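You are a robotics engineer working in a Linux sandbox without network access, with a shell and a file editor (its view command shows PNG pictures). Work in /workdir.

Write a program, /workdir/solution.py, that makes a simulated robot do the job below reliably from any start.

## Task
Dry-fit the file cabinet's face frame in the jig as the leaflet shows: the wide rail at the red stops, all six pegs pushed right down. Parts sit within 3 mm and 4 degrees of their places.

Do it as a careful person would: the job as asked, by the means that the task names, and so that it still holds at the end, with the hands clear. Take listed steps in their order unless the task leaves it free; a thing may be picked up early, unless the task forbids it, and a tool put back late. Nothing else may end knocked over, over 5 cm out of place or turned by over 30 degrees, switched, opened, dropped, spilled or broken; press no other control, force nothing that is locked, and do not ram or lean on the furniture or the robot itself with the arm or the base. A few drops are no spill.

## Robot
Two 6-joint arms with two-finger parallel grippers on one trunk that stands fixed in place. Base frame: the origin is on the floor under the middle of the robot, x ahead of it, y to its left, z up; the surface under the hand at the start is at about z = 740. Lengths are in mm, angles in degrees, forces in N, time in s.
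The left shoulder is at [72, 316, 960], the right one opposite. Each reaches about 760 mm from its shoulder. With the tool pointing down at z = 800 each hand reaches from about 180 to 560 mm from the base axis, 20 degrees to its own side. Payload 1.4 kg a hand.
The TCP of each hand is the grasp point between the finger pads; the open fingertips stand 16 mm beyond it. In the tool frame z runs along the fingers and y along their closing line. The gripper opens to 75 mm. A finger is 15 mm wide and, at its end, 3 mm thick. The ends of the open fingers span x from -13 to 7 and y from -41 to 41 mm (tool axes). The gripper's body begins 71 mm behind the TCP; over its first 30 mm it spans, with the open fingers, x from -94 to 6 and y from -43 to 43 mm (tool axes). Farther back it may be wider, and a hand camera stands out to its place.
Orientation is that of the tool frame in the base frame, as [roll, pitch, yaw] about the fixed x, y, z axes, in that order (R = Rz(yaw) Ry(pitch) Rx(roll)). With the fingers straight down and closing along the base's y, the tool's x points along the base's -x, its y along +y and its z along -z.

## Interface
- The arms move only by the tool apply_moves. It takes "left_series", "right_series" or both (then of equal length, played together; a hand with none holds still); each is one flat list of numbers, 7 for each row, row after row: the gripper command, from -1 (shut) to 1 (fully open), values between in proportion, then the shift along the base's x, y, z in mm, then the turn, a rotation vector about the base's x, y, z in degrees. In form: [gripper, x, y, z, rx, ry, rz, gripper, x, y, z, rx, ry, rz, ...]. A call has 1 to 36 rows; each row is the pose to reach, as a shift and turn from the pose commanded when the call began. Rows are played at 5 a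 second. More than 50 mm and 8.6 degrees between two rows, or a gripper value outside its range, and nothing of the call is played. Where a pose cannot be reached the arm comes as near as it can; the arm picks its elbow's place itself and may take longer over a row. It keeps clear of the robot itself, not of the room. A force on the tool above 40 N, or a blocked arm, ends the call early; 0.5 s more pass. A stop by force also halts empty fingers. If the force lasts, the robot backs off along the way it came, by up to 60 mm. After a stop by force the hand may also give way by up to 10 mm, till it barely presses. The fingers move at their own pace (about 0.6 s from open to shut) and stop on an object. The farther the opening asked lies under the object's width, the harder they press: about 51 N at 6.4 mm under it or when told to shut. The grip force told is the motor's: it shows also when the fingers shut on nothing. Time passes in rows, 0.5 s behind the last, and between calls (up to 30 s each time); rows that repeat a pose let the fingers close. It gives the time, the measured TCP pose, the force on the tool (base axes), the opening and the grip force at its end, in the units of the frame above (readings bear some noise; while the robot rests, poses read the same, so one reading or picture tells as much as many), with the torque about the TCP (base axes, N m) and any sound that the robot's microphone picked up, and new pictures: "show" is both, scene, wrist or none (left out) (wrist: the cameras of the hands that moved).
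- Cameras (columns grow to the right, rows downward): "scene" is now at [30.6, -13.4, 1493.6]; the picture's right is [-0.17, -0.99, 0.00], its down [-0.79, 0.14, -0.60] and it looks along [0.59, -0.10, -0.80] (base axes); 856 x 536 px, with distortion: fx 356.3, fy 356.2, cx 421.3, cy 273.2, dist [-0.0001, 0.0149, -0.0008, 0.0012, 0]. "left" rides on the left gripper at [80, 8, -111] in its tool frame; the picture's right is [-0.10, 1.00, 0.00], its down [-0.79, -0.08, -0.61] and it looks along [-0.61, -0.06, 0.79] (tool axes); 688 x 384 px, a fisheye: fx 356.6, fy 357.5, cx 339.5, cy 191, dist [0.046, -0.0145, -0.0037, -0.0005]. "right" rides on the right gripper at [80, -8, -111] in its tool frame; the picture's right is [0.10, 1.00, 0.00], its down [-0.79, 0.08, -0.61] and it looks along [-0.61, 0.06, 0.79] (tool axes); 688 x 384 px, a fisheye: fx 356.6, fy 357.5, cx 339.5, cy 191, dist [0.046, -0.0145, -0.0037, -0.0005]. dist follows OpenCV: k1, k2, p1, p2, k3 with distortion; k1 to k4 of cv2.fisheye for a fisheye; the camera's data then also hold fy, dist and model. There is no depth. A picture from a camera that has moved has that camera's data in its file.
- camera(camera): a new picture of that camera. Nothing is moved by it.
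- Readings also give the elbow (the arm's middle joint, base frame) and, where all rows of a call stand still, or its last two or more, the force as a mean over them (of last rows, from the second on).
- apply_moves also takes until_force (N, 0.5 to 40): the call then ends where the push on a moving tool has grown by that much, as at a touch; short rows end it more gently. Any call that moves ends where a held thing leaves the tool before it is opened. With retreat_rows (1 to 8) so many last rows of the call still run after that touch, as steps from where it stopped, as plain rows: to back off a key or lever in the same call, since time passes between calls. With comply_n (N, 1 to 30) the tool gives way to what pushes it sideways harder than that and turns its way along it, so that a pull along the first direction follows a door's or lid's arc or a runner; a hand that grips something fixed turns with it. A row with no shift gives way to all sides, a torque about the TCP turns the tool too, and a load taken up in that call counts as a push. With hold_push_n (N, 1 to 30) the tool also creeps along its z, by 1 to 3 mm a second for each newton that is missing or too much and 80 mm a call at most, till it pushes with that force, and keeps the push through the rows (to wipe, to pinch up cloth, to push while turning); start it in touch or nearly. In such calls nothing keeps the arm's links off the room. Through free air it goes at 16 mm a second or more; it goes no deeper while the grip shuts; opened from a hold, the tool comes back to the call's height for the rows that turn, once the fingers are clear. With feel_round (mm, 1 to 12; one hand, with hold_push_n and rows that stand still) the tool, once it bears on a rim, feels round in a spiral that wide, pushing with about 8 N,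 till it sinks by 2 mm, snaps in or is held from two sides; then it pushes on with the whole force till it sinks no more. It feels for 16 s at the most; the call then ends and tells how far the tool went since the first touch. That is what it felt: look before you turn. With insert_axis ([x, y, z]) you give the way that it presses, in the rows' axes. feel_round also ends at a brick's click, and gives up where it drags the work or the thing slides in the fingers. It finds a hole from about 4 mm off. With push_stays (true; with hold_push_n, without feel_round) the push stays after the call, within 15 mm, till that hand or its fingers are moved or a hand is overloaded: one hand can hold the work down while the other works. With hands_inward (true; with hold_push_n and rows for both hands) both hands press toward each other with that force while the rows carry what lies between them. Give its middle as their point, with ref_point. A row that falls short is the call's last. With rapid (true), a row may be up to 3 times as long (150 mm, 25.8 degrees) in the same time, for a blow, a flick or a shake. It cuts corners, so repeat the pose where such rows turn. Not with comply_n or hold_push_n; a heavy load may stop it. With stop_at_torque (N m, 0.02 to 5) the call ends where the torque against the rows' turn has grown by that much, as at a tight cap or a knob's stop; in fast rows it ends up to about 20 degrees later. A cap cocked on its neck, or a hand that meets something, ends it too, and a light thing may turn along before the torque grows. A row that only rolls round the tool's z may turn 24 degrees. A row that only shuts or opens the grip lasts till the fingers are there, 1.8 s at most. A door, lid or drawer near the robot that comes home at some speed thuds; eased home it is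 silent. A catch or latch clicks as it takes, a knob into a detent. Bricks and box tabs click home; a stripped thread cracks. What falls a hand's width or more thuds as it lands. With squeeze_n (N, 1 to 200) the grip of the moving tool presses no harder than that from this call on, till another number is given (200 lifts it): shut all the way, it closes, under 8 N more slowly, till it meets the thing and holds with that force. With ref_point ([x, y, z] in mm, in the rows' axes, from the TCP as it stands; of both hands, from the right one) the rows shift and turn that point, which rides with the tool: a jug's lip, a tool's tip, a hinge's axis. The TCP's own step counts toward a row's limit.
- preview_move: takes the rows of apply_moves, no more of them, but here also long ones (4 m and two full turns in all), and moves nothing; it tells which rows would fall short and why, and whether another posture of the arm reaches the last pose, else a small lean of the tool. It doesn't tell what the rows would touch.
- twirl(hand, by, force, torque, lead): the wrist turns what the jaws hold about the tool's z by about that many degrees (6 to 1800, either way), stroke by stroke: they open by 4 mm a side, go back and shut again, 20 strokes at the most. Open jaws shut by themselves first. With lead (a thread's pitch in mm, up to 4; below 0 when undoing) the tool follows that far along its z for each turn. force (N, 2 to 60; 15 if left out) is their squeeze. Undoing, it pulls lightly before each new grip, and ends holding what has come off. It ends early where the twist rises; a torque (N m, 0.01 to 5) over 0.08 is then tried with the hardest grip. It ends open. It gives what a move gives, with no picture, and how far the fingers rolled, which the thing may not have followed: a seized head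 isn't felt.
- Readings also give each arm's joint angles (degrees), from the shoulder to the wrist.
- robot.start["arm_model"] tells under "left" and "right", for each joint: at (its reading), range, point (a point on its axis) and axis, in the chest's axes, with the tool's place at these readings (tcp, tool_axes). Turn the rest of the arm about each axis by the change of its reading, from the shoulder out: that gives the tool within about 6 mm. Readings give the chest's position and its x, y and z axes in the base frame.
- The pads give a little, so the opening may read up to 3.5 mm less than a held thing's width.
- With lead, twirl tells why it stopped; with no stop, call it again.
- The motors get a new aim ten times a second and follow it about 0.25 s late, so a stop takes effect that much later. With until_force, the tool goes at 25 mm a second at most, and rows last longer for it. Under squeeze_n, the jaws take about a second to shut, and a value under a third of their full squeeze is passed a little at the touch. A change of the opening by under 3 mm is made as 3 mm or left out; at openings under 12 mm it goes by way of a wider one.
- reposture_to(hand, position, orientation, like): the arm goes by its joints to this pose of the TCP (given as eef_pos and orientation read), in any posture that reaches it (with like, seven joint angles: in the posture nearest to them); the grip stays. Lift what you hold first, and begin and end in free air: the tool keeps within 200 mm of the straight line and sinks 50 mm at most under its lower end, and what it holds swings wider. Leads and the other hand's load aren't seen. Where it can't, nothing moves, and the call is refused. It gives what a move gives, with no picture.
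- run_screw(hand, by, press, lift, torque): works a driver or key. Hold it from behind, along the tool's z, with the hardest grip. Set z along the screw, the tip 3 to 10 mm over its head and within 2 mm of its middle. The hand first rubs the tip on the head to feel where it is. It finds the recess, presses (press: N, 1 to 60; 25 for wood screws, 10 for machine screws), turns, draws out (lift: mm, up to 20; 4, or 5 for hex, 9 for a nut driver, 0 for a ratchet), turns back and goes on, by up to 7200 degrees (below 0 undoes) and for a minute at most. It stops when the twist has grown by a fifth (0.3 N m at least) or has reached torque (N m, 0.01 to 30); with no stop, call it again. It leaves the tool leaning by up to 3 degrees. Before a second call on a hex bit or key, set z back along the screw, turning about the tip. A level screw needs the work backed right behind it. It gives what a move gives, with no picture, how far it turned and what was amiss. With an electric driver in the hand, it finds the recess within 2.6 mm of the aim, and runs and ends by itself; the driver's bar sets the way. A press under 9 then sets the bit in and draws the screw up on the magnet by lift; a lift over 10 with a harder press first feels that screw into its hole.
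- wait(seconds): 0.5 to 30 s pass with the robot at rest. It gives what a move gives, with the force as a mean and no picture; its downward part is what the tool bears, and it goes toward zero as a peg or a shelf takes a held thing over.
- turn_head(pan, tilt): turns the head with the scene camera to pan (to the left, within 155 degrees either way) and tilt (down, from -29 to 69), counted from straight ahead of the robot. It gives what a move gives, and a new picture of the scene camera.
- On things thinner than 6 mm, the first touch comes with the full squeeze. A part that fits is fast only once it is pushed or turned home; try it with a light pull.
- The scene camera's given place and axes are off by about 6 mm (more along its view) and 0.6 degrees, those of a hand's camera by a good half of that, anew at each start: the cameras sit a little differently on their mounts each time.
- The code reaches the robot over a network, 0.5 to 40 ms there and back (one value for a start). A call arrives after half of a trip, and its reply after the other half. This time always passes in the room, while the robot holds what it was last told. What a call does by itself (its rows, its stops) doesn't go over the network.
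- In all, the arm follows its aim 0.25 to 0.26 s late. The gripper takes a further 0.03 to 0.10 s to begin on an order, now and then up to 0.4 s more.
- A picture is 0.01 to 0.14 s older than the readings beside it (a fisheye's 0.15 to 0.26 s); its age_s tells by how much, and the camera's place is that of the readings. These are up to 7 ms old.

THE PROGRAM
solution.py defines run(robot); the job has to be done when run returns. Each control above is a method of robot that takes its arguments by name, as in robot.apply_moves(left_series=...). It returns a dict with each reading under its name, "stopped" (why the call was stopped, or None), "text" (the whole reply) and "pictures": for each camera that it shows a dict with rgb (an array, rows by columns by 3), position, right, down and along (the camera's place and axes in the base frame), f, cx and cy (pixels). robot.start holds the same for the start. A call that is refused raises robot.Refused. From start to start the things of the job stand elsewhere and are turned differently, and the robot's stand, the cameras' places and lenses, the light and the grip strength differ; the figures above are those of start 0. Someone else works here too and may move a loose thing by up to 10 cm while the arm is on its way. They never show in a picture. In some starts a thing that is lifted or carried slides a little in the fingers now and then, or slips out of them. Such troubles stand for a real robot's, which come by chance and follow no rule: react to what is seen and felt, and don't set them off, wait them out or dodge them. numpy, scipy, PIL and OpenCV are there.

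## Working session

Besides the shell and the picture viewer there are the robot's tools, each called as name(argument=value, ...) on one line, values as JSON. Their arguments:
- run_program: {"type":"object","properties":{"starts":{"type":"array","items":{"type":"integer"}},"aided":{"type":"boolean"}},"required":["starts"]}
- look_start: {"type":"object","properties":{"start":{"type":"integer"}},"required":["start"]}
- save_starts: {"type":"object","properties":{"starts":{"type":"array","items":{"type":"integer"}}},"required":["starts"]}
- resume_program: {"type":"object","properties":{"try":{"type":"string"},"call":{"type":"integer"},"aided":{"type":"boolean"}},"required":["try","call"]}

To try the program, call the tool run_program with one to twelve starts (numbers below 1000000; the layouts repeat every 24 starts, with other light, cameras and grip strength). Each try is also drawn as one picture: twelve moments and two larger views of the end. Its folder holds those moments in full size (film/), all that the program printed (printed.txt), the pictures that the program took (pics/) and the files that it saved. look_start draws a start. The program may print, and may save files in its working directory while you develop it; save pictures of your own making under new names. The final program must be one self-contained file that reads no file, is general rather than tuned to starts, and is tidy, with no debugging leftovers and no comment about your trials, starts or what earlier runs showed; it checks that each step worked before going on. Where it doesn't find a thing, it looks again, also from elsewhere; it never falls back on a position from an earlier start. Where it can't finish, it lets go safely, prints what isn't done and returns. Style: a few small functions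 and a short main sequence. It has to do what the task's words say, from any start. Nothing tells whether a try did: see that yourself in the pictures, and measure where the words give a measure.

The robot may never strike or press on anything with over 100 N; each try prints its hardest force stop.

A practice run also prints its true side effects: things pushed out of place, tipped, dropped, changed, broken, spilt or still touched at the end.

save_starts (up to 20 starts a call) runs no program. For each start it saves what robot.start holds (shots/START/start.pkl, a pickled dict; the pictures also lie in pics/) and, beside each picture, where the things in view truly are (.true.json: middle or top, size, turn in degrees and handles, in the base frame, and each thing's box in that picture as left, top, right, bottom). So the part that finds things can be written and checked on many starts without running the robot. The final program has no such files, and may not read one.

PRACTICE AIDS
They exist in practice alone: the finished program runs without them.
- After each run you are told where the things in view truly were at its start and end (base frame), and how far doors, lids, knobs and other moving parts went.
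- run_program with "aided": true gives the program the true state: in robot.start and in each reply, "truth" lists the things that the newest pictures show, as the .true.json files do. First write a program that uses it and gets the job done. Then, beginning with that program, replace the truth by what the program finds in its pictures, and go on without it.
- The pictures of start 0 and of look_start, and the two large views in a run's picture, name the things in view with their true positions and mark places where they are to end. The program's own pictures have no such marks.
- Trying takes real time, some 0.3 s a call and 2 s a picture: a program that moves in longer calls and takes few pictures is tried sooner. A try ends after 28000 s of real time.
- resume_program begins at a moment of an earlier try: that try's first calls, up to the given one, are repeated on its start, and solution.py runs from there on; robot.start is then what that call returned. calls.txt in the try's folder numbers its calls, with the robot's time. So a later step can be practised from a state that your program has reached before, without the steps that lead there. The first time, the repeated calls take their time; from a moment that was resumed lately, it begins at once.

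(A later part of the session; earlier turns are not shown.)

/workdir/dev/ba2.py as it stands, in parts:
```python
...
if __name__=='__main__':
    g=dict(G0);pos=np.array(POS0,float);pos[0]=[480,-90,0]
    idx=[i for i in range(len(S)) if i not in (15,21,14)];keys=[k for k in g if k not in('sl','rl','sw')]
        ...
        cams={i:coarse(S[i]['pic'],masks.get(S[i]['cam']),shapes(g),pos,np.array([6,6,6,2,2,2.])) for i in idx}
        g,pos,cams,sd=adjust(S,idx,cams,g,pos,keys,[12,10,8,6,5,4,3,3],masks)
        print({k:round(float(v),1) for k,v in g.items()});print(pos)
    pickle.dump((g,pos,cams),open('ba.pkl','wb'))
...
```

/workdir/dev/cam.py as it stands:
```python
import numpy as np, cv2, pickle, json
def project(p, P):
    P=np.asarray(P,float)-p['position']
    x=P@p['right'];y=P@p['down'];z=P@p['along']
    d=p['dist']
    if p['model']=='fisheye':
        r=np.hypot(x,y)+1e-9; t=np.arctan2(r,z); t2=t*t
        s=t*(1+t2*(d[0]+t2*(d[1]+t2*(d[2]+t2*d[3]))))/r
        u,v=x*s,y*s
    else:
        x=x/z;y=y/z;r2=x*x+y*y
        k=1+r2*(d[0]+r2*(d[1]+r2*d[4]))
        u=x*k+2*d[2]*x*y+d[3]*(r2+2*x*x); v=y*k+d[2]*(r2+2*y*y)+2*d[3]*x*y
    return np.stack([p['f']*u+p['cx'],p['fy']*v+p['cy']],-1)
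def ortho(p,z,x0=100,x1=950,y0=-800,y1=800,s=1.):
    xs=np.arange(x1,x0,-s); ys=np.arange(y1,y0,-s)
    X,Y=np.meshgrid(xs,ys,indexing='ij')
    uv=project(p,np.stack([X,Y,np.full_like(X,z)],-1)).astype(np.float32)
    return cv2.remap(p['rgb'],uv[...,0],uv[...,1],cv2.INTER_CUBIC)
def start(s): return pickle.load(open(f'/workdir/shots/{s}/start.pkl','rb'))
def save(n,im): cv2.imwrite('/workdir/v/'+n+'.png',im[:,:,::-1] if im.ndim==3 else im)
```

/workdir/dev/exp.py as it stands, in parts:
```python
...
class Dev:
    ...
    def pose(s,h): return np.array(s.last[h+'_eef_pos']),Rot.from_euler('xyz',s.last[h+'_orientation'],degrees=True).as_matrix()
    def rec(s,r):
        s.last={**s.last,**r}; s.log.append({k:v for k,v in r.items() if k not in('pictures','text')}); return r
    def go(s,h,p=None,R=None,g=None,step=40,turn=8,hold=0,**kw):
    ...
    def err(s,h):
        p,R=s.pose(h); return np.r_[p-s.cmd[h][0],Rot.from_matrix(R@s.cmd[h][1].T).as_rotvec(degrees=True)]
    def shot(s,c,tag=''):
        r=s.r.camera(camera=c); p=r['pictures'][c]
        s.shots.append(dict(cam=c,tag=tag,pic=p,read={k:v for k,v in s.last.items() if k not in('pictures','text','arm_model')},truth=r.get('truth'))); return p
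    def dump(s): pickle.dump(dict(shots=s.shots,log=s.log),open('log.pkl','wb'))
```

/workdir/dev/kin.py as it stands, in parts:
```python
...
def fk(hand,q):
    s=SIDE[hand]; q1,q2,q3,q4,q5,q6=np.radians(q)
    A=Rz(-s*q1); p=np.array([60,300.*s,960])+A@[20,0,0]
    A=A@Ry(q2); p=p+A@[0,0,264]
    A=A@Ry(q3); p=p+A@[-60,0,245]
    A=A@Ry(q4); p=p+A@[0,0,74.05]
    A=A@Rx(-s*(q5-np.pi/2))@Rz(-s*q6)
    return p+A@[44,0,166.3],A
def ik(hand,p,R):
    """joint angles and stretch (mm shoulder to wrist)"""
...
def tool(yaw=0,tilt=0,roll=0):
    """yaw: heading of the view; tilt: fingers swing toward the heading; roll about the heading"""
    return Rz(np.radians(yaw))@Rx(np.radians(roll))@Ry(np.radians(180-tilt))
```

View /workdir/v/s.png

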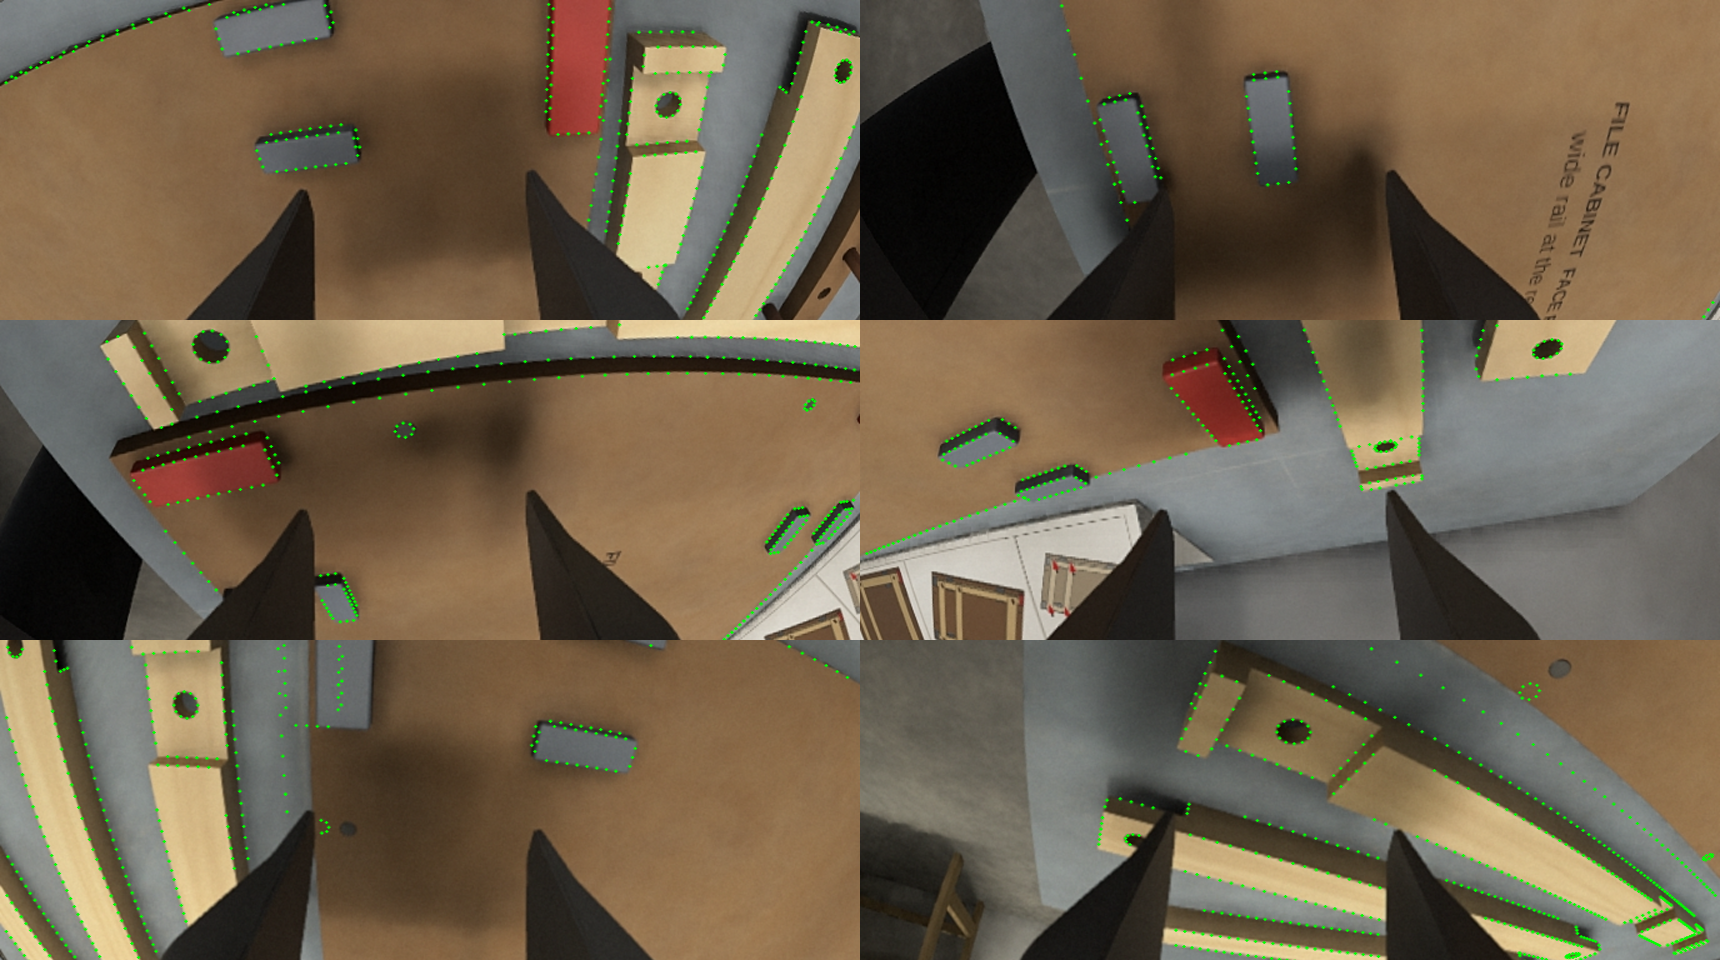

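```bash
cd /workdir/dev; sed -i 's/pos\[0\]=\[480,-90,0\]/pos[0]=[482,-80,0];g.update(bt=12.,sh=7.,n2=81.3,n3=120.5,h1=101.,sy0=129.,sy1=171.,scy=255.)/; s/\[12,10,8,6,5,4,3,3\]/[8,6,5,4,3,3,2.5,2.5]/; s/round(float(v),1)/round(float(v),2)/' ba2.py; python3 ba2.py | tail -26
```

```text
{'bt': 12.61, 'bx': 221.41, 'by': 271.67, 'sh': 6.86, 'so0': 200.95, 'so1': 215.86, 'si0': 146.06, 'si1': 160.94, 'sy0': 123.13, 'sy1': 166.23, 'e0': 245.82, 'e1': 267.01, 'ex0': 151.46, 'ex1': 210.96, 'n0': -233.67, 'n1': -182.53, 'n2': 81.06, 'n3': 120.45, 'n4': 194.55, 'n5': 233.77, 'h0': -207.98, 'h1': 100.72, 'h2': 214.12, 'hr': 6.17, 'nd': 9.5, 'rh': 180.96, 'rs': 161.47, 'rd': 9.94, 'rhr': 6.1, 'sw': 19.0, 'rw': 19.04, 'ww': 24.98, 'sl': 245.0, 'rl': 200.0, 'scx': 99.99, 'scy': 255.3}
[[ 481.96  -79.84   -0.02]
 [ 537.34  233.43 -177.43]
 [ 532.79 -415.54   -1.61]
 [ 477.7   313.74   -1.53]
 [ 465.22 -500.93    0.29]
 [ 481.95 -604.69   12.21]]
0 left dtcp(arm) [0.41 2.87 4.85] rot(arm) [ 2.2  -4.14 -0.42] rot(tool) [-1.59 -4.4   0.45] [ 8.5 13.7 96.4 70.  89.5  8.1]
1 left dtcp(arm) [ 0.44 -2.27  3.27] rot(arm) [ 2.43 -3.97 -0.42] rot(tool) [-0.58 -4.61  0.47] [24.7 22.  96.1 61.9 89.3 24.5]
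2 left dtcp(arm) [ 0.66 -2.01  2.95] rot(arm) [ 2.5  -4.02 -0.25] rot(tool) [-0.17 -4.73  0.32] [ 30.   29.5 107.6  42.6  89.2  29.8]
3 left dtcp(arm) [ 3.76 -4.24  1.85] rot(arm) [ 2.66 -3.91 -0.29] rot(tool) [-1.89 -4.33  0.34] [40.3 38.8 94.4 46.2 89.6 10.6]
4 left dtcp(arm) [ 7.19 -5.99  3.88] rot(arm) [ 2.75 -3.68 -0.35] rot(tool) [-4.52 -0.82  0.33] [ 46.5  36.8  99.1  44.6  90.  -43. ]
5 left dtcp(arm) [ 2.87 -0.4   7.19] rot(arm) [ 2.53 -3.95 -0.21] rot(tool) [-4.24  1.06  1.72] [ 19.3  25.5 116.4  31.4  71.6 -69.2]
6 left dtcp(arm) [-0.6   0.99  4.2 ] rot(arm) [ 2.31 -4.23 -0.58] rot(tool) [-1.42 -4.6   0.61] [11.8 36.3 99.  44.3 89.8 11.4]
7 left dtcp(arm) [-3.58 -1.38  8.55] rot(arm) [ 2.32 -4.08 -0.31] rot(tool) [ 2.89 -3.65 -0.71] [  9.   23.1 116.9  32.9 108.1  67.5]
8 left dtcp(arm) [-5.2   2.59 10.07] rot(arm) [ 1.81 -4.11 -0.03] rot(tool) [ 2.38 -3.65 -1.06] [ -0.6   7.2 139.7  19.8 111.1  56.8]
9 left dtcp(arm) [0.83 7.67 6.63] rot(arm) [ 2.17 -4.32 -0.56] rot(tool) [-3.22 -3.61  0.55] [-15.3  35.6  96.1  47.7  90.4 -15.1]
10 left dtcp(arm) [-3.76  0.19 10.03] rot(arm) [ 2.09 -3.89  0.36] rot(tool) [-2.1  -3.85  0.6 ] [ 9.1 45.8 80.1 29.2 89.2 -0.8]
11 left dtcp(arm) [-6.11  1.2  11.76] rot(arm) [ 1.92 -3.93  0.88] rot(tool) [-2.1  -3.91  0.42] [ 9.6 61.1 54.8 28.8 89.6 -0.4]
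12 left dtcp(arm) [-4.53 -2.92 11.48] rot(arm) [ 2.12 -4.01  0.77] rot(tool) [-2.08 -4.07  0.54] [22.  62.5 52.1 29.8 90.9  1.3]
13 left dtcp(arm) [ 4.01 -6.61  2.82] rot(arm) [ 2.76 -3.72 -0.13] rot(tool) [-2.71 -3.71  0.59] [40.1 49.3 52.6 68.1 90.5 -0.2]
16 right dtcp(arm) [-0.5  -0.06  4.43] rot(arm) [-1.2   0.07 -0.01] rot(tool) [1.2  0.08 0.02] [-0.7 13.8 95.4 71.1 89.8 -0.6]
17 right dtcp(arm) [-0.39 -0.79  4.36] rot(arm) [-1.21  0.07 -0.14] rot(tool) [1.21 0.07 0.14] [ -0.2  24.6 114.6  40.7  89.8   0. ]
18 right dtcp(arm) [ 0.16 -1.76  5.1 ] rot(arm) [-1.39  0.31 -0.2 ] rot(tool) [1.15 0.84 0.22] [ 16.2  23.6 120.6  36.4  89.8 -23.5]
19 right dtcp(arm) [-2.38  3.82  3.16] rot(arm) [-0.86 -0.08 -0.11] rot(tool) [ 0.49 -0.71 -0.11] [-19.4  11.9 136.8  15.2 108.9  47.5]
20 right dtcp(arm) [-4.17  0.02  2.38] rot(arm) [-0.74  0.43 -0.71] rot(tool) [1.   0.43 0.23] [-0.1 49.5 74.9 25.  90.2  0.2]
```

View /workdir/v/s.png

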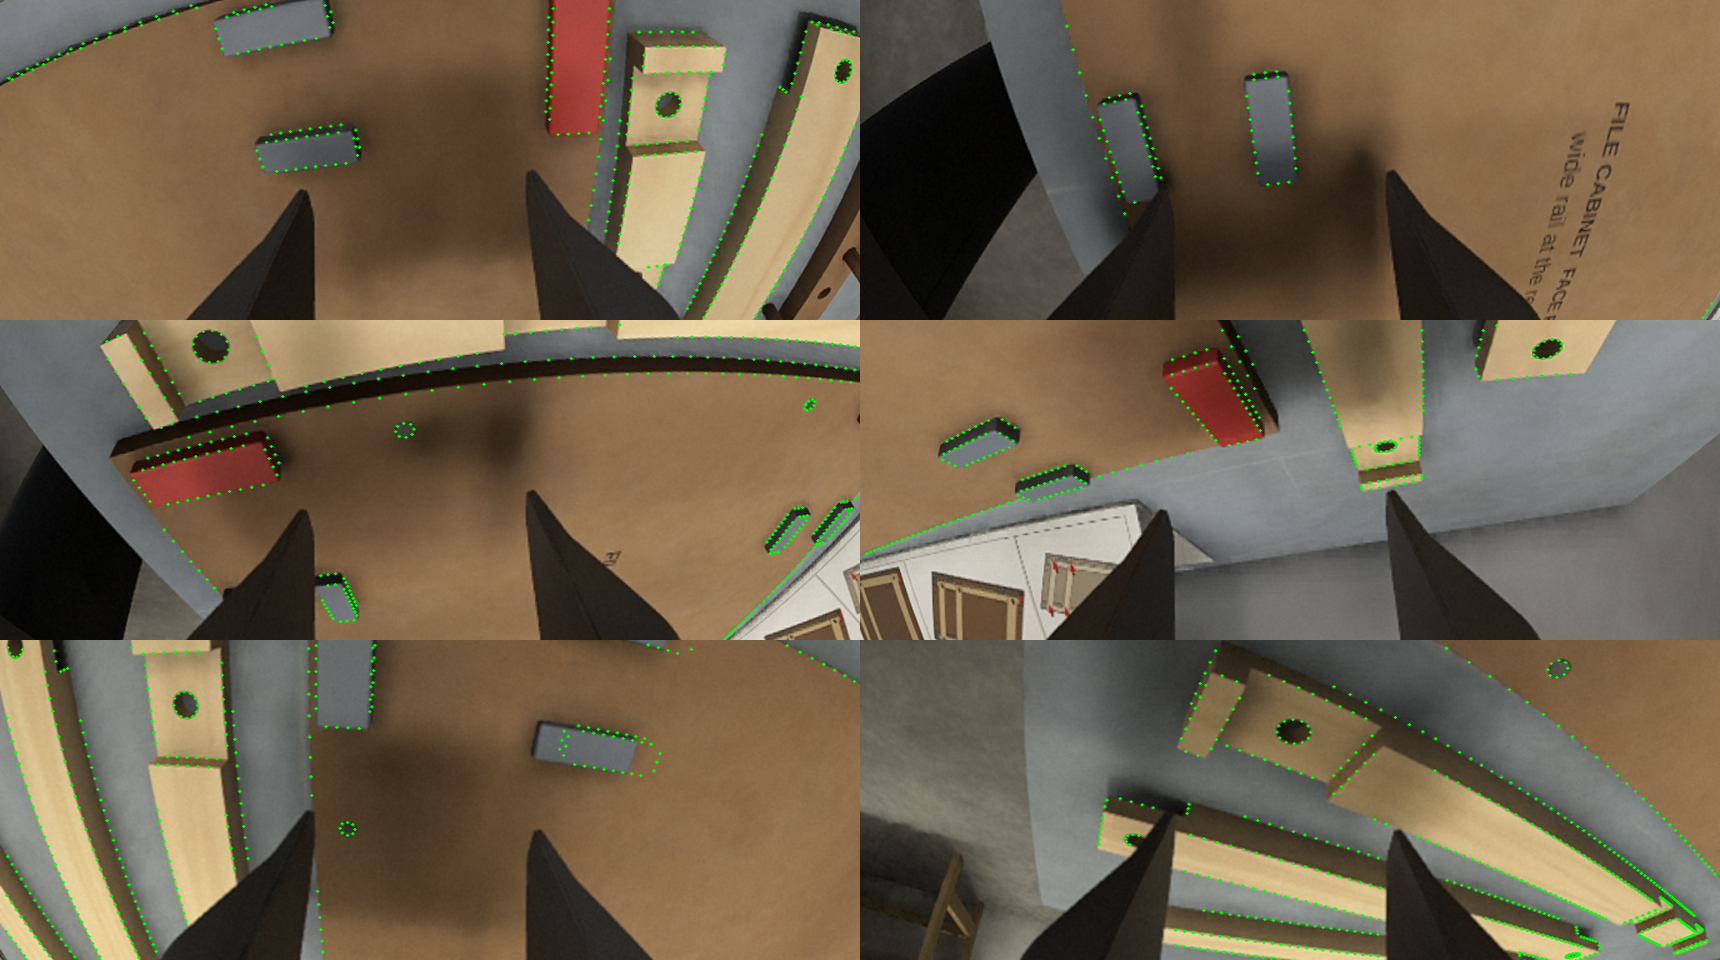

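```bash
cd /workdir
cat > solution.py <<'E'
import sys; sys.path.insert(0,'/workdir/dev')
from exp import *
np.set_printoptions(precision=2,suppress=True,linewidth=150)
def run(robot):
    D=Dev(robot)
    D.go('right',[250,-560,1000],tool(-30))
    h='left'
    for p,R in (([400,200,850],tool(0,10)),([620,100,850],tool(-20,35))):
        D.go(h,p,R,hold=1); q0,_=ik(h,np.array(p,float),R)
        for k in [0,.3,.6,.9,1.2,1.4,1.5,1.6,1.6,1.3,1,.7,.4,.1,-.2,-.5,-.6,-.7,-2.5,-.5,0,3,0]:
            D.go(h,*fk(h,q0+k))
            print('%5.1f'%k,ik(h,*D.pose(h))[0]-q0,np.array(D.last[h+'_ft_force']),np.array(D.last[h+'_moment']))
    D.go(h,[350,200,900],tool(-30))
    def prev(p,R):
        p0,R0=D.cmd[h]; w=Rot.from_matrix(R@R0.T).as_rotvec(degrees=True); d=np.array(p)-p0
        return robot.preview_move(**{h+'_series':[float(x) for x in [1,0,0,0,*w,1,0,d[1],d[2],*w,1,*d,*w]]})['text']
    for y in (20,):
      for a in ((-90,0,0),(-90,0,10),(-90,0,-10),(-90,25,0),(0,0,0),(0,-20,0),(-45,0,0)):
        for x in (260,230,210,200,190,170,150):
            t=prev([x,y,765],tool(*a))
            if 'every' not in t: print(y,a,x,t); break
    D.dump()
E
```

```text
(no output)
```

run_program(starts=[0])

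```text
start 0: the program ran to its end; ended at 45 s after 78 calls; force stops 0; side effects: none; picture: runs/006_start0/film.png
truly, at the start (base frame, mm): maple stile middle [537.0, 233.0, 750.0], turned -177.0 degrees; maple stile middle [533.0, -415.0, 750.0], turned -2.0 degrees; wide maple rail middle [478.0, 313.0, 749.0], turned -91.0 degrees; narrow maple rail middle [465.0, -501.0, 749.0], turned -90.0 degrees; narrow maple rail middle [482.0, -604.0, 749.0], turned -78.0 degrees; walnut peg middle [365.0, 429.0, 760.0], turned 2.0 degrees; walnut peg middle [387.0, 405.0, 766.0], turned -90.0 degrees; walnut peg middle [429.0, 405.0, 766.0], turned -90.0 degrees; walnut peg middle [500.0, 370.0, 760.0], turned 24.0 degrees; walnut peg middle [513.0, 405.0, 766.0], turned -90.0 degrees; walnut peg middle [555.0, 405.0, 766.0], turned -90.0 degrees
truly, at the end (base frame, mm): maple stile middle [537.0, 233.0, 750.0], turned -177.0 degrees; maple stile middle [533.0, -415.0, 750.0], turned -2.0 degrees; wide maple rail middle [478.0, 313.0, 749.0], turned -91.0 degrees; narrow maple rail middle [465.0, -501.0, 749.0], turned -90.0 degrees; narrow maple rail middle [482.0, -604.0, 749.0], turned -78.0 degrees; walnut peg middle [365.0, 429.0, 760.0], turned 2.0 degrees; walnut peg middle [387.0, 405.0, 766.0], turned -90.0 degrees; walnut peg middle [429.0, 405.0, 766.0], turned -90.0 degrees; walnut peg middle [500.0, 370.0, 760.0], turned 24.0 degrees; walnut peg middle [513.0, 405.0, 766.0], turned -90.0 degrees; walnut peg middle [555.0, 405.0, 766.0], turned -90.0 degrees
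31] [12.3 -3.  -0.1] [ 0.19  0.16 -0.01]
 -0.2 [-0.12  0.83 -0.45 -0.08  0.11  0.15] [ 0.3  0.1 -0.1] [ 0.02 -0.03  0.06]
 -0.5 [-0.32  0.71 -1.04 -0.17 -0.17 -0.1 ] [-0.5  0.3 -1.8] [-0.02 -0.04  0.07]
 -0.6 [-0.58  0.22 -1.11 -0.31 -0.37 -0.62] [14.5 -6.  -0.3] [ 0.15  0.1  -0.02]
 -0.7 [-0.54 -0.13 -1.08 -0.49 -0.25 -0.59] [ 8.8 -4.2  0.1] [0.04 0.11 0.  ]
 -2.5 [-2.38 -2.08 -2.07 -2.4  -2.01 -2.42] [ 6.  -2.1 -0.1] [0.01 0.07 0.05]
 -0.5 [-0.75 -0.97 -0.17 -0.95 -0.86 -0.99] [-9.8  2.9 -1.4] [-0.06 -0.11  0.04]
  0.0 [-0.34 -0.52 -0.11 -0.07 -0.32 -0.44] [ 2.2 -0.3  1.2] [0.02 0.03 0.01]
  3.0 [2.98 3.14 1.84 3.51 2.93 2.73] [ 8.9 -2.6 -0.3] [ 0.02  0.13 -0.05]
  0.0 [-0.04  0.68 -0.3   1.02  0.04  0.05] [-0.5 -0.2 -2.1] [ 0.   -0.02  0.02]
20 (-90, 0, 0) 210 left hand would fall short: row 3 (row 3: the arm would meet the robot's body; short by 16.0 mm and 0.0 degrees; no clear posture reaches the last pose from here; it does with the tool turned by [0.0, 30.0, 0.0] degrees about the base axes)
20 (-90, 0, 10) 230 left hand would fall short: row 3 (row 3: the arm would meet the robot's body; short by 8.0 mm and 0.0 degrees; no clear posture reaches the last pose from here; it does with the tool turned by [0.0, 15.0, 0.0] degrees about the base axes)
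20 (-90, 0, -10) 210 left hand would fall short: row 3 (row 3: the arm would meet the robot's body; short by 6.0 mm and 0.0 degrees; no clear posture reaches the last pose from here; it does with the tool turned by [0.0, 15.0, 0.0] degrees about the base axes)
20 (-90, 25, 0) 210 left hand would fall short: row 3 (row 3: the arm would meet the robot's body; short by 17.0 mm and 0.0 degrees; no clear posture reaches the last pose from here; it does with the tool turned by [0.0, 27.0, -13.0] degrees about the base axes)
20 (0, 0, 0) 150 left hand would fall short: row 3 (row 3: the arm would meet the robot's body; short by 22.0 mm and 0.0 degrees; no clear posture reaches the last pose from here)
20 (0, -20, 0) 150 left hand would fall short: row 3 (row 3: the arm would meet the robot's body; short by 10.0 mm and 0.0 degrees; no clear posture reaches the last pose from here; it does with the tool turned by [0.0, 30.0, 0.0] degrees about the base axes)
20 (-45, 0, 0) 210 left hand would fall short: row 3 (row 3: the arm would meet the robot's body; short by 3.0 mm and 0.0 degrees; no clear posture reaches the last pose from here; it does with the tool turned by [-11.0, 11.0, 0.0] degrees about the base axes)
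```

```bash
cd /workdir; cat runs/006*/printed.txt | head -30
```

```text
  0.0 [-0.44 -0.39  0.6   0.18 -0.46 -0.81] [-1.3  0.9 -0.3] [-0.06  0.04 -0.06]
  0.3 [-0.18 -0.13  0.61  0.18 -0.25 -0.35] [ 3.6 -0.8  0.8] [ 0.02  0.09 -0.11]
  0.6 [0.25 0.26 0.67 0.39 0.26 0.11] [-5.2  2.5 -1.2] [-0.14 -0.09 -0.12]
  0.9 [0.35 0.55 0.86 0.82 0.48 0.54] [-3.1  1.2 -0.6] [-0.11 -0.07 -0.08]
  1.2 [0.77 1.04 1.04 1.09 0.85 0.7 ] [ 4.7 -1.4 -0.9] [-0.02  0.05  0.01]
  1.4 [1.09 1.22 1.17 1.33 0.92 0.84] [-2.   0.4  0.1] [-0.07 -0.03 -0.02]
  1.5 [1.2  1.34 1.28 1.36 1.08 1.16] [-4.6  3.7  0.7] [-0.1  -0.09 -0.09]
  1.6 [1.38 1.48 1.45 1.65 1.33 1.25] [-1.1  1.6  0.1] [-0.05 -0.03 -0.01]
  1.6 [1.34 1.46 1.49 1.6  1.23 1.21] [-0.5  0.7 -0.4] [-0.03 -0.03 -0.04]
  1.3 [1.27 1.5  1.27 1.47 1.22 1.23] [-1.6  0.2 -0.7] [-0.02  0.    0.01]
  1.0 [1.1  1.41 1.29 1.03 0.94 1.05] [-4.9  1.8  0.6] [ 0.02 -0.02 -0.03]
  0.7 [0.72 1.21 1.03 0.81 0.8  0.84] [-0.5  0.   0.1] [0.   0.   0.07]
  0.4 [0.54 0.96 0.15 0.68 0.76 0.81] [-1.3  0.  -1.5] [0.04 0.   0.03]
  0.1 [ 0.42  0.63 -0.02  0.37  0.52  0.46] [ 2.2 -0.5 -0.8] [ 0.06  0.04 -0.01]
 -0.2 [-0.13  0.02  0.01 -0.23  0.4   0.16] [ 2.4 -1.8  0.1] [0.06 0.01 0.01]
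 -0.5 [-0.44  0.02 -0.41 -0.25 -0.41 -0.36] [-6.1  1.5 -0.5] [ 0.02 -0.08  0.1 ]
 -0.6 [-0.58 -0.12 -0.39 -0.44 -0.43 -0.42] [ 0.2  0.1 -0.9] [0.   0.   0.06]
 -0.7 [-0.52 -0.21 -0.97 -0.52 -0.53 -0.4 ] [ 4.3 -1.5 -0.4] [0.08 0.07 0.06]
 -2.5 [-2.29 -1.92 -2.45 -2.29 -2.06 -2.31] [-1.6  0.  -3.1] [ 0.05 -0.03  0.06]
 -0.5 [-0.66 -0.29 -1.51 -0.29 -0.85 -0.94] [3.5 0.5 1.8] [-0.02  0.1  -0.02]
  0.0 [-0.17 -0.3  -0.27 -0.11 -0.18 -0.29] [0.6 0.3 1. ] [-0.07 -0.08 -0.05]
  3.0 [2.92 2.72 2.78 2.9  2.85 2.61] [ 4.  -0.2 -0.5] [-0.1  -0.05 -0.09]
  0.0 [ 0.29  0.45 -0.28  0.4   0.18  0.21] [ 8.  -3.4 -0.1] [0.12 0.13 0.06]
  0.0 [ 0.08 -1.16  1.34 -0.08  0.73  0.48] [-4.3  1.7  0. ] [0.06 0.04 0.07]
  0.3 [0.28 0.12 0.1  0.68 0.79 0.56] [-3.7  1.8 -0.2] [ 0.02 -0.05  0.03]
  0.6 [0.63 0.16 0.66 0.49 0.91 0.6 ] [ 8.2 -1.5 -0.4] [ 0.04  0.08 -0.02]
  0.9 [0.92 0.47 1.34 0.5  0.86 0.85] [-1.3  0.8 -0.2] [ 0.01 -0.07 -0.05]
  1.2 [1.14 1.21 0.49 1.71 1.17 1.21] [-12.1   3.8   0.4] [-0.01 -0.16 -0.09]
  1.4 [1.39 1.85 0.21 2.26 1.33 1.18] [ 0.8 -0.3  0.3] [-0.04  0.02 -0.05]
  1.5 [1.51 1.53 1.8  1.38 1.34 1.2 ] [ 3.8 -1.3  0.2] [ 0.02  0.1  -0.05]
```

```bash
cd /workdir; cat > solution.py <<'E'
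import sys; sys.path.insert(0,'/workdir/dev')
from exp import *
np.set_printoptions(precision=1,suppress=True,linewidth=150)
def run(robot):
    D=Dev(robot)
    D.go('right',[250,-560,1000],tool(-30))
    h='left'
    p=np.array([450,200,850.]);R=tool(0,10)
    def rel():
        a,B=D.pose(h); return np.r_[a-p,Rot.from_matrix(B@R.T).as_rotvec(degrees=True)]
    D.go(h,p,R); print(rel())
    for i in range(3): D.rec(robot.wait(seconds=.5+i)); print('wait',rel())
    for i in range(3): D.go(h); print('same',rel())
    D.go(h,hold=10); print('hold10',rel())
    for ax in range(3):
        for k in [1,2,3,4,5,6,6,5,4,3,2,1,0,0]:
            D.go(h,p+np.eye(3)[ax]*k); print(ax,k,rel())
    for rep in range(3):
        D.go(h,p+[0,0,30]); D.go(h,p,step=3); print('slow down',rel())
    for rep in range(2):
        D.go(h,p+[0,0,30]); D.go(h,p); print('fast down',rel())
    D.dump()
E
```

```text
(no output)
```

run_program(starts=[0])

```text
start 0: the program ran to its end; ended at 60 s after 61 calls; force stops 0; side effects: none; picture: runs/007_start0/film.png
truly, at the start (base frame, mm): maple stile middle [537.0, 233.0, 750.0], turned -177.0 degrees; maple stile middle [533.0, -415.0, 750.0], turned -2.0 degrees; wide maple rail middle [478.0, 313.0, 749.0], turned -91.0 degrees; narrow maple rail middle [465.0, -501.0, 749.0], turned -90.0 degrees; narrow maple rail middle [482.0, -604.0, 749.0], turned -78.0 degrees; walnut peg middle [365.0, 429.0, 760.0], turned 2.0 degrees; walnut peg middle [387.0, 405.0, 766.0], turned -90.0 degrees; walnut peg middle [429.0, 405.0, 766.0], turned -90.0 degrees; walnut peg middle [500.0, 370.0, 760.0], turned 24.0 degrees; walnut peg middle [513.0, 405.0, 766.0], turned -90.0 degrees; walnut peg middle [555.0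, 405.0, 766.0], turned -90.0 degrees
truly, at the end (base frame, mm): maple stile middle [537.0, 233.0, 750.0], turned -177.0 degrees; maple stile middle [533.0, -415.0, 750.0], turned -2.0 degrees; wide maple rail middle [478.0, 313.0, 749.0], turned -91.0 degrees; narrow maple rail middle [465.0, -501.0, 749.0], turned -90.0 degrees; narrow maple rail middle [482.0, -604.0, 749.0], turned -78.0 degrees; walnut peg middle [365.0, 429.0, 760.0], turned 2.0 degrees; walnut peg middle [387.0, 405.0, 766.0], turned -90.0 degrees; walnut peg middle [429.0, 405.0, 766.0], turned -90.0 degrees; walnut peg middle [500.0, 370.0, 760.0], turned 24.0 degrees; walnut peg middle [513.0, 405.0, 766.0], turned -90.0 degrees; walnut peg middle [555.0, 405.0, 766.0], turned -90.0 degrees
[-3.4  1.4 -0.7 -0.1  0.1 -0.3]
wait [-3.3  1.5 -0.5 -0.1  0.1 -0.3]
wait [-3.3  1.5 -0.4 -0.1  0.1 -0.3]
wait [-3.2  1.5 -0.4 -0.1  0.  -0.3]
same [-3.1  1.5 -0.4 -0.1  0.  -0.3]
same [-3.1  1.5 -0.4 -0.1  0.  -0.3]
same [-3.1  1.5 -0.4 -0.1  0.  -0.3]
hold10 [-3.   1.4 -0.4 -0.1  0.  -0.3]
0 1 [-0.4  0.6  0.1 -0.2 -0.2 -0.3]
0 2 [ 1.9  0.1  0.3 -0.2 -0.3 -0.3]
0 3 [ 3.5 -0.2  0.6 -0.2 -0.4 -0.2]
0 4 [ 3.6 -0.2  0.7 -0.2 -0.4 -0.2]
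0 5 [ 4.8 -0.2 -0.1 -0.2 -0.3 -0.2]
0 6 [ 5.5 -0.4  0.3 -0.2 -0.4 -0.2]
0 6 [ 5.8 -0.5  0.6 -0.2 -0.4 -0.2]
0 5 [ 5.7 -0.6  0.8 -0.2 -0.4 -0.2]
0 4 [ 5.7 -0.6  0.7 -0.2 -0.4 -0.2]
0 3 [ 4.2 -0.9 -0.4 -0.2 -0.2 -0.2]
0 2 [ 3.5 -0.6 -1.3 -0.2 -0.1 -0.2]
0 1 [ 1.2  0.9 -2.2 -0.1  0.2 -0.1]
0 0 [ 1.   0.1 -2.7 -0.1  0.3 -0.2]
0 0 [ 0.9  0.1 -2.7 -0.1  0.3 -0.2]
1 1 [ 0.6  0.4 -2.9 -0.1  0.4 -0.2]
1 2 [ 1.1  1.6 -2.3 -0.1  0.3 -0.1]
1 3 [-0.1  1.8 -1.6 -0.1  0.3 -0.1]
1 4 [-1.   2.8 -2.6  0.   0.5 -0.1]
1 5 [-0.9  3.2 -2.5  0.   0.5 -0.1]
1 6 [-0.7  4.5 -2.7  0.   0.5 -0. ]
1 6 [-0.7  4.3 -2.6  0.   0.5 -0. ]
1 5 [-0.7  3.7 -2.6  0.   0.5 -0.1]
1 4 [-0.9  3.2 -2.3  0.   0.5 -0.2]
1 3 [-1.   2.8 -2.3  0.   0.5 -0.2]
1 2 [-1.1  2.6 -2.5  0.   0.5 -0.2]
1 1 [-1.6  1.1 -2.6  0.   0.4 -0.2]
1 0 [-1.5  0.2 -2.3  0.   0.4 -0.3]
1 0 [-1.5  0.2 -2.2  0.   0.4 -0.3]
2 1 [-1.6 -0.6 -2.2 -0.1  0.4 -0.3]
2 2 [-1.5 -0.6 -1.9 -0.1  0.4 -0.3]
2 3 [-1.9 -0.6 -1.2  0.   0.4 -0.3]
2 4 [-0.9 -0.2  0.2 -0.1  0.3 -0.2]
2 5 [-0.8  0.   0.3 -0.1  0.3 -0.2]
2 6 [-0.9 -0.5  0.8 -0.1  0.4 -0.2]
2 6 [-0.8 -0.5  0.8 -0.1  0.4 -0.2]
2 5 [-0.9 -0.7  0.7 -0.1  0.4 -0.2]
2 4 [-0.8 -0.3  0.8 -0.1  0.4 -0.2]
2 3 [-0.7 -0.8  0.7 -0.1  0.4 -0.2]
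2 2 [-0.4 -0.3  1.  -0.1  0.3 -0.2]
2 1 [-1.1  0.1 -0.2 -0.1  0.3 -0.2]
2 0 [-1.2  0.1 -0.4 -0.1  0.4 -0.2]
2 0 [-1.2  0.1 -0.4 -0.1  0.4 -0.2]
slow down [ 1.1 -0.8  3.2 -0.2 -0.2 -0.2]
slow down [-0.6 -0.4  3.4 -0.2 -0.2 -0.2]
slow down [ 0.  -1.   3.7 -0.2 -0.2 -0.1]
fast down [ 1.  -2.1  5.  -0.3 -0.3 -0.1]
fast down [ 4.1 -2.8  3.5 -0.2 -0.3 -0. ]
```

```bash
cd /workdir; cat runs/007*/printed.txt | head -14
```

```text
[-3.4  1.4 -0.7 -0.1  0.1 -0.3]
wait [-3.3  1.5 -0.5 -0.1  0.1 -0.3]
wait [-3.3  1.5 -0.4 -0.1  0.1 -0.3]
wait [-3.2  1.5 -0.4 -0.1  0.  -0.3]
same [-3.1  1.5 -0.4 -0.1  0.  -0.3]
same [-3.1  1.5 -0.4 -0.1  0.  -0.3]
same [-3.1  1.5 -0.4 -0.1  0.  -0.3]
hold10 [-3.   1.4 -0.4 -0.1  0.  -0.3]
0 1 [-0.4  0.6  0.1 -0.2 -0.2 -0.3]
0 2 [ 1.9  0.1  0.3 -0.2 -0.3 -0.3]
0 3 [ 3.5 -0.2  0.6 -0.2 -0.4 -0.2]
0 4 [ 3.6 -0.2  0.7 -0.2 -0.4 -0.2]
0 5 [ 4.8 -0.2 -0.1 -0.2 -0.3 -0.2]
0 6 [ 5.5 -0.4  0.3 -0.2 -0.4 -0.2]
```

```bash
cd /workdir; cat > solution.py <<'E'
import sys; sys.path.insert(0,'/workdir/dev')
from exp import *
np.set_printoptions(precision=1,suppress=True,linewidth=150)
def run(robot):
    D=Dev(robot)
    D.go('right',[250,-560,1000],tool(-30))
    h='left'
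    D.rec(robot.turn_head(pan=10,tilt=50))
    p=np.array([260,0,1210.]);c=np.array([30,0,1490]);v=(p-c)/np.linalg.norm(p-c)
    z=np.array([0,-1.,0])
    D.go(h,[300,100,1000],tool(-90,0))
    D.go(h,[300,0,1100],tool(-90,80))
    for x,g in ((v,1),(v,-1),(np.cross(v,z),-1),(np.cross(v,z),1)):
        if x[2]>0: x=-x
        R=np.c_[x,np.cross(z,x),z]; print(ik(h,p,R))
        D.go(h,p,R,g=g,hold=3); print(D.err(h)); D.shot('scene'); D.shot('left')
    D.go(h,[350,200,900],tool(-30))
    def prev(p,R,g):
        p0,R0=D.cmd[h]; w=Rot.from_matrix(R@R0.T).as_rotvec(degrees=True); d=np.array(p)-p0
        return robot.preview_move(**{h+'_series':[float(x) for x in [g,0,0,0,*w,g,0,d[1],d[2],*w,g,*d,*w]]})['text']
    import re
    for g in (1,0):
      D.go(h,g=g,hold=3)
      for y,z in ((20,765),(120,765),(-80,765),(20,800),(20,830)):
        out=[]
        for a in ((-90,0,0),(-90,0,-10),(-90,0,-20),(-90,0,-30),(-90,25,-20),(-90,-20,-20),(0,0,0),(0,15,0),(0,30,0),(-45,0,0),(-45,25,0)):
            t=prev([150,y,z],tool(*a),g); m=re.search(r'row 3 \(row 3: (.{20}).*?short by ([\d.]+)',t)
            out.append((a,m and (m[1][:12],150+float(m[2]))) if m else (a,t[:50]))
        print(g,y,z,[(o[1][1] if 'arm would' in o[1][0] else o[1]) for o in out])
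    D.dump()
E
```

```text
(no output)
```

run_program(starts=[0])

```text
start 0: the program ran to its end; ended at 28 s after 129 calls; force stops 0; side effects: none; picture: runs/008_start0/film.png
truly, at the start (base frame, mm): maple stile middle [537.0, 233.0, 750.0], turned -177.0 degrees; maple stile middle [533.0, -415.0, 750.0], turned -2.0 degrees; wide maple rail middle [478.0, 313.0, 749.0], turned -91.0 degrees; narrow maple rail middle [465.0, -501.0, 749.0], turned -90.0 degrees; narrow maple rail middle [482.0, -604.0, 749.0], turned -78.0 degrees; walnut peg middle [365.0, 429.0, 760.0], turned 2.0 degrees; walnut peg middle [387.0, 405.0, 766.0], turned -90.0 degrees; walnut peg middle [429.0, 405.0, 766.0], turned -90.0 degrees; walnut peg middle [500.0, 370.0, 760.0], turned 24.0 degrees; walnut peg middle [513.0, 405.0, 766.0], turned -90.0 degrees; walnut peg middle [555.0, 405.0, 766.0], turned -90.0 degrees
truly, at the end (base frame, mm): maple stile middle [537.0, 233.0, 750.0], turned -177.0 degrees; maple stile middle [533.0, -415.0, 750.0], turned -2.0 degrees; wide maple rail middle [478.0, 313.0, 749.0], turned -91.0 degrees; narrow maple rail middle [465.0, -501.0, 749.0], turned -90.0 degrees; narrow maple rail middle [482.0, -604.0, 749.0], turned -78.0 degrees; walnut peg middle [365.0, 429.0, 760.0], turned 2.0 degrees; walnut peg middle [387.0, 405.0, 766.0], turned -90.0 degrees; walnut peg middle [429.0, 405.0, 766.0], turned -90.0 degrees; walnut peg middle [500.0, 370.0, 760.0], turned 24.0 degrees; walnut peg middle [513.0, 405.0, 766.0], turned -90.0 degrees; walnut peg middle [555.0, 405.0, 766.0], turned -90.0 degrees
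rm woul', 316.0), ('the arm woul', 214.0), ('the arm woul', 268.0)]
1 20 800 [('the arm woul', 224.0), ('the arm woul', 213.0), ('the arm woul', 206.0), 'left hand would fall short: row 1, 2, 3 (row 1: jo', ('the arm woul', 208.0), 'left hand would fall short: row 2, 3 (row 2: joint', ('the arm woul', 173.0), ('the arm woul', 188.0), ('the arm woul', 316.0), ('the arm woul', 213.0), ('the arm woul', 256.0)]
1 20 830 [('the arm woul', 213.0), ('the arm woul', 206.0), ('the arm woul', 206.0), 'left hand would fall short: row 1, 2, 3 (row 1: jo', ('the arm woul', 206.0), 'left hand would fall short: row 2, 3 (row 2: joint', ('the arm woul', 172.0), ('the arm woul', 179.0), ('the arm woul', 189.0), ('the arm woul', 205.0), ('the arm woul', 219.0)]
0 20 765 [('the arm woul', 206.0), ('the arm woul', 196.0), ('the arm woul', 185.0), 'left hand would fall short: row 1, 3 (row 1: joint', ('the arm woul', 187.0), 'left hand would fall short: row 2, 3 (row 2: joint', ('the arm woul', 173.0), ('the arm woul', 296.0), ('the arm woul', 316.0), ('the arm woul', 201.0), ('the arm woul', 268.0)]
0 120 765 [('the arm woul', 207.0), ('the arm woul', 198.0), ('the arm woul', 186.0), 'left hand would fall short: row 1, 3 (row 1: joint', ('the arm woul', 189.0), ('the arm woul', 196.0), ('the arm woul', 172.0), ('the arm woul', 295.0), ('the arm woul', 315.0), ('the arm woul', 201.0), ('the arm woul', 267.0)]
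0 -80 765 [('the arm woul', 206.0), 'left hand would fall short: row 2, 3 (row 2: joint', 'left hand would fall short: row 2, 3 (row 2: joint', 'left hand would fall short: row 1, 2, 3 (row 1: jo', ('the arm woul', 192.0), 'left hand would fall short: row 2, 3 (row 2: joint', ('the arm woul', 168.0), ('the arm woul', 296.0), ('the arm woul', 316.0), ('the arm woul', 201.0), ('the arm woul', 268.0)]
0 20 800 [('the arm woul', 206.0), ('the arm woul', 193.0), ('the arm woul', 187.0), 'left hand would fall short: row 1, 2, 3 (row 1: jo', ('the arm woul', 187.0), 'left hand would fall short: row 2, 3 (row 2: joint', ('the arm woul', 173.0), ('the arm woul', 188.0), ('the arm woul', 316.0), ('the arm woul', 201.0), ('the arm woul', 256.0)]
0 20 830 [('the arm woul', 194.0), ('the arm woul', 190.0), ('the arm woul', 190.0), 'left hand would fall short: row 1, 2, 3 (row 1: jo', ('the arm woul', 190.0), 'left hand would fall short: row 2, 3 (row 2: joint', ('the arm woul', 172.0), ('the arm woul', 179.0), ('the arm woul', 189.0), ('the arm woul', 193.0), ('the arm woul', 205.0)]
```

```bash
cd /workdir/dev; python3 -c "
from geo import *
import glob
S=pickle.load(open(glob.glob('../runs/008*')[0]+'/log.pkl','rb'))['shots']
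ims=[]
for i,ax in ((0,1),(2,1),(4,0),(6,0)):
    p=S[i]['pic'];r=S[i]['read'];R=Rot.from_euler('xyz',r['left_orientation'],degrees=True).as_matrix();t=np.array(r['left_eef_pos'])
    a,z=np.meshgrid(np.arange(-130,130,1/3),np.arange(-200,40,1/3));L=np.zeros(a.shape+(3,));L[...,ax]=a;L[...,2]=z
    uv=project(p,L@R.T+t).astype(np.float32);im=cv2.remap(p['rgb'],uv[...,0],uv[...,1],cv2.INTER_CUBIC);im=(255*(im/255.)**.6).astype(np.uint8)
    for k in range(-120,130,20):
        for j in range(-200,40,20): cv2.circle(im,((k+130)*3,(j+200)*3),3 if k==j==0 else 1,(255,0,0) if k*j==0 else (0,255,0),-1)
    ims.append(im)
save('s',np.vstack([np.hstack(ims[:2]),np.hstack(ims[2:])]))
"
```

```text
(no output)
```

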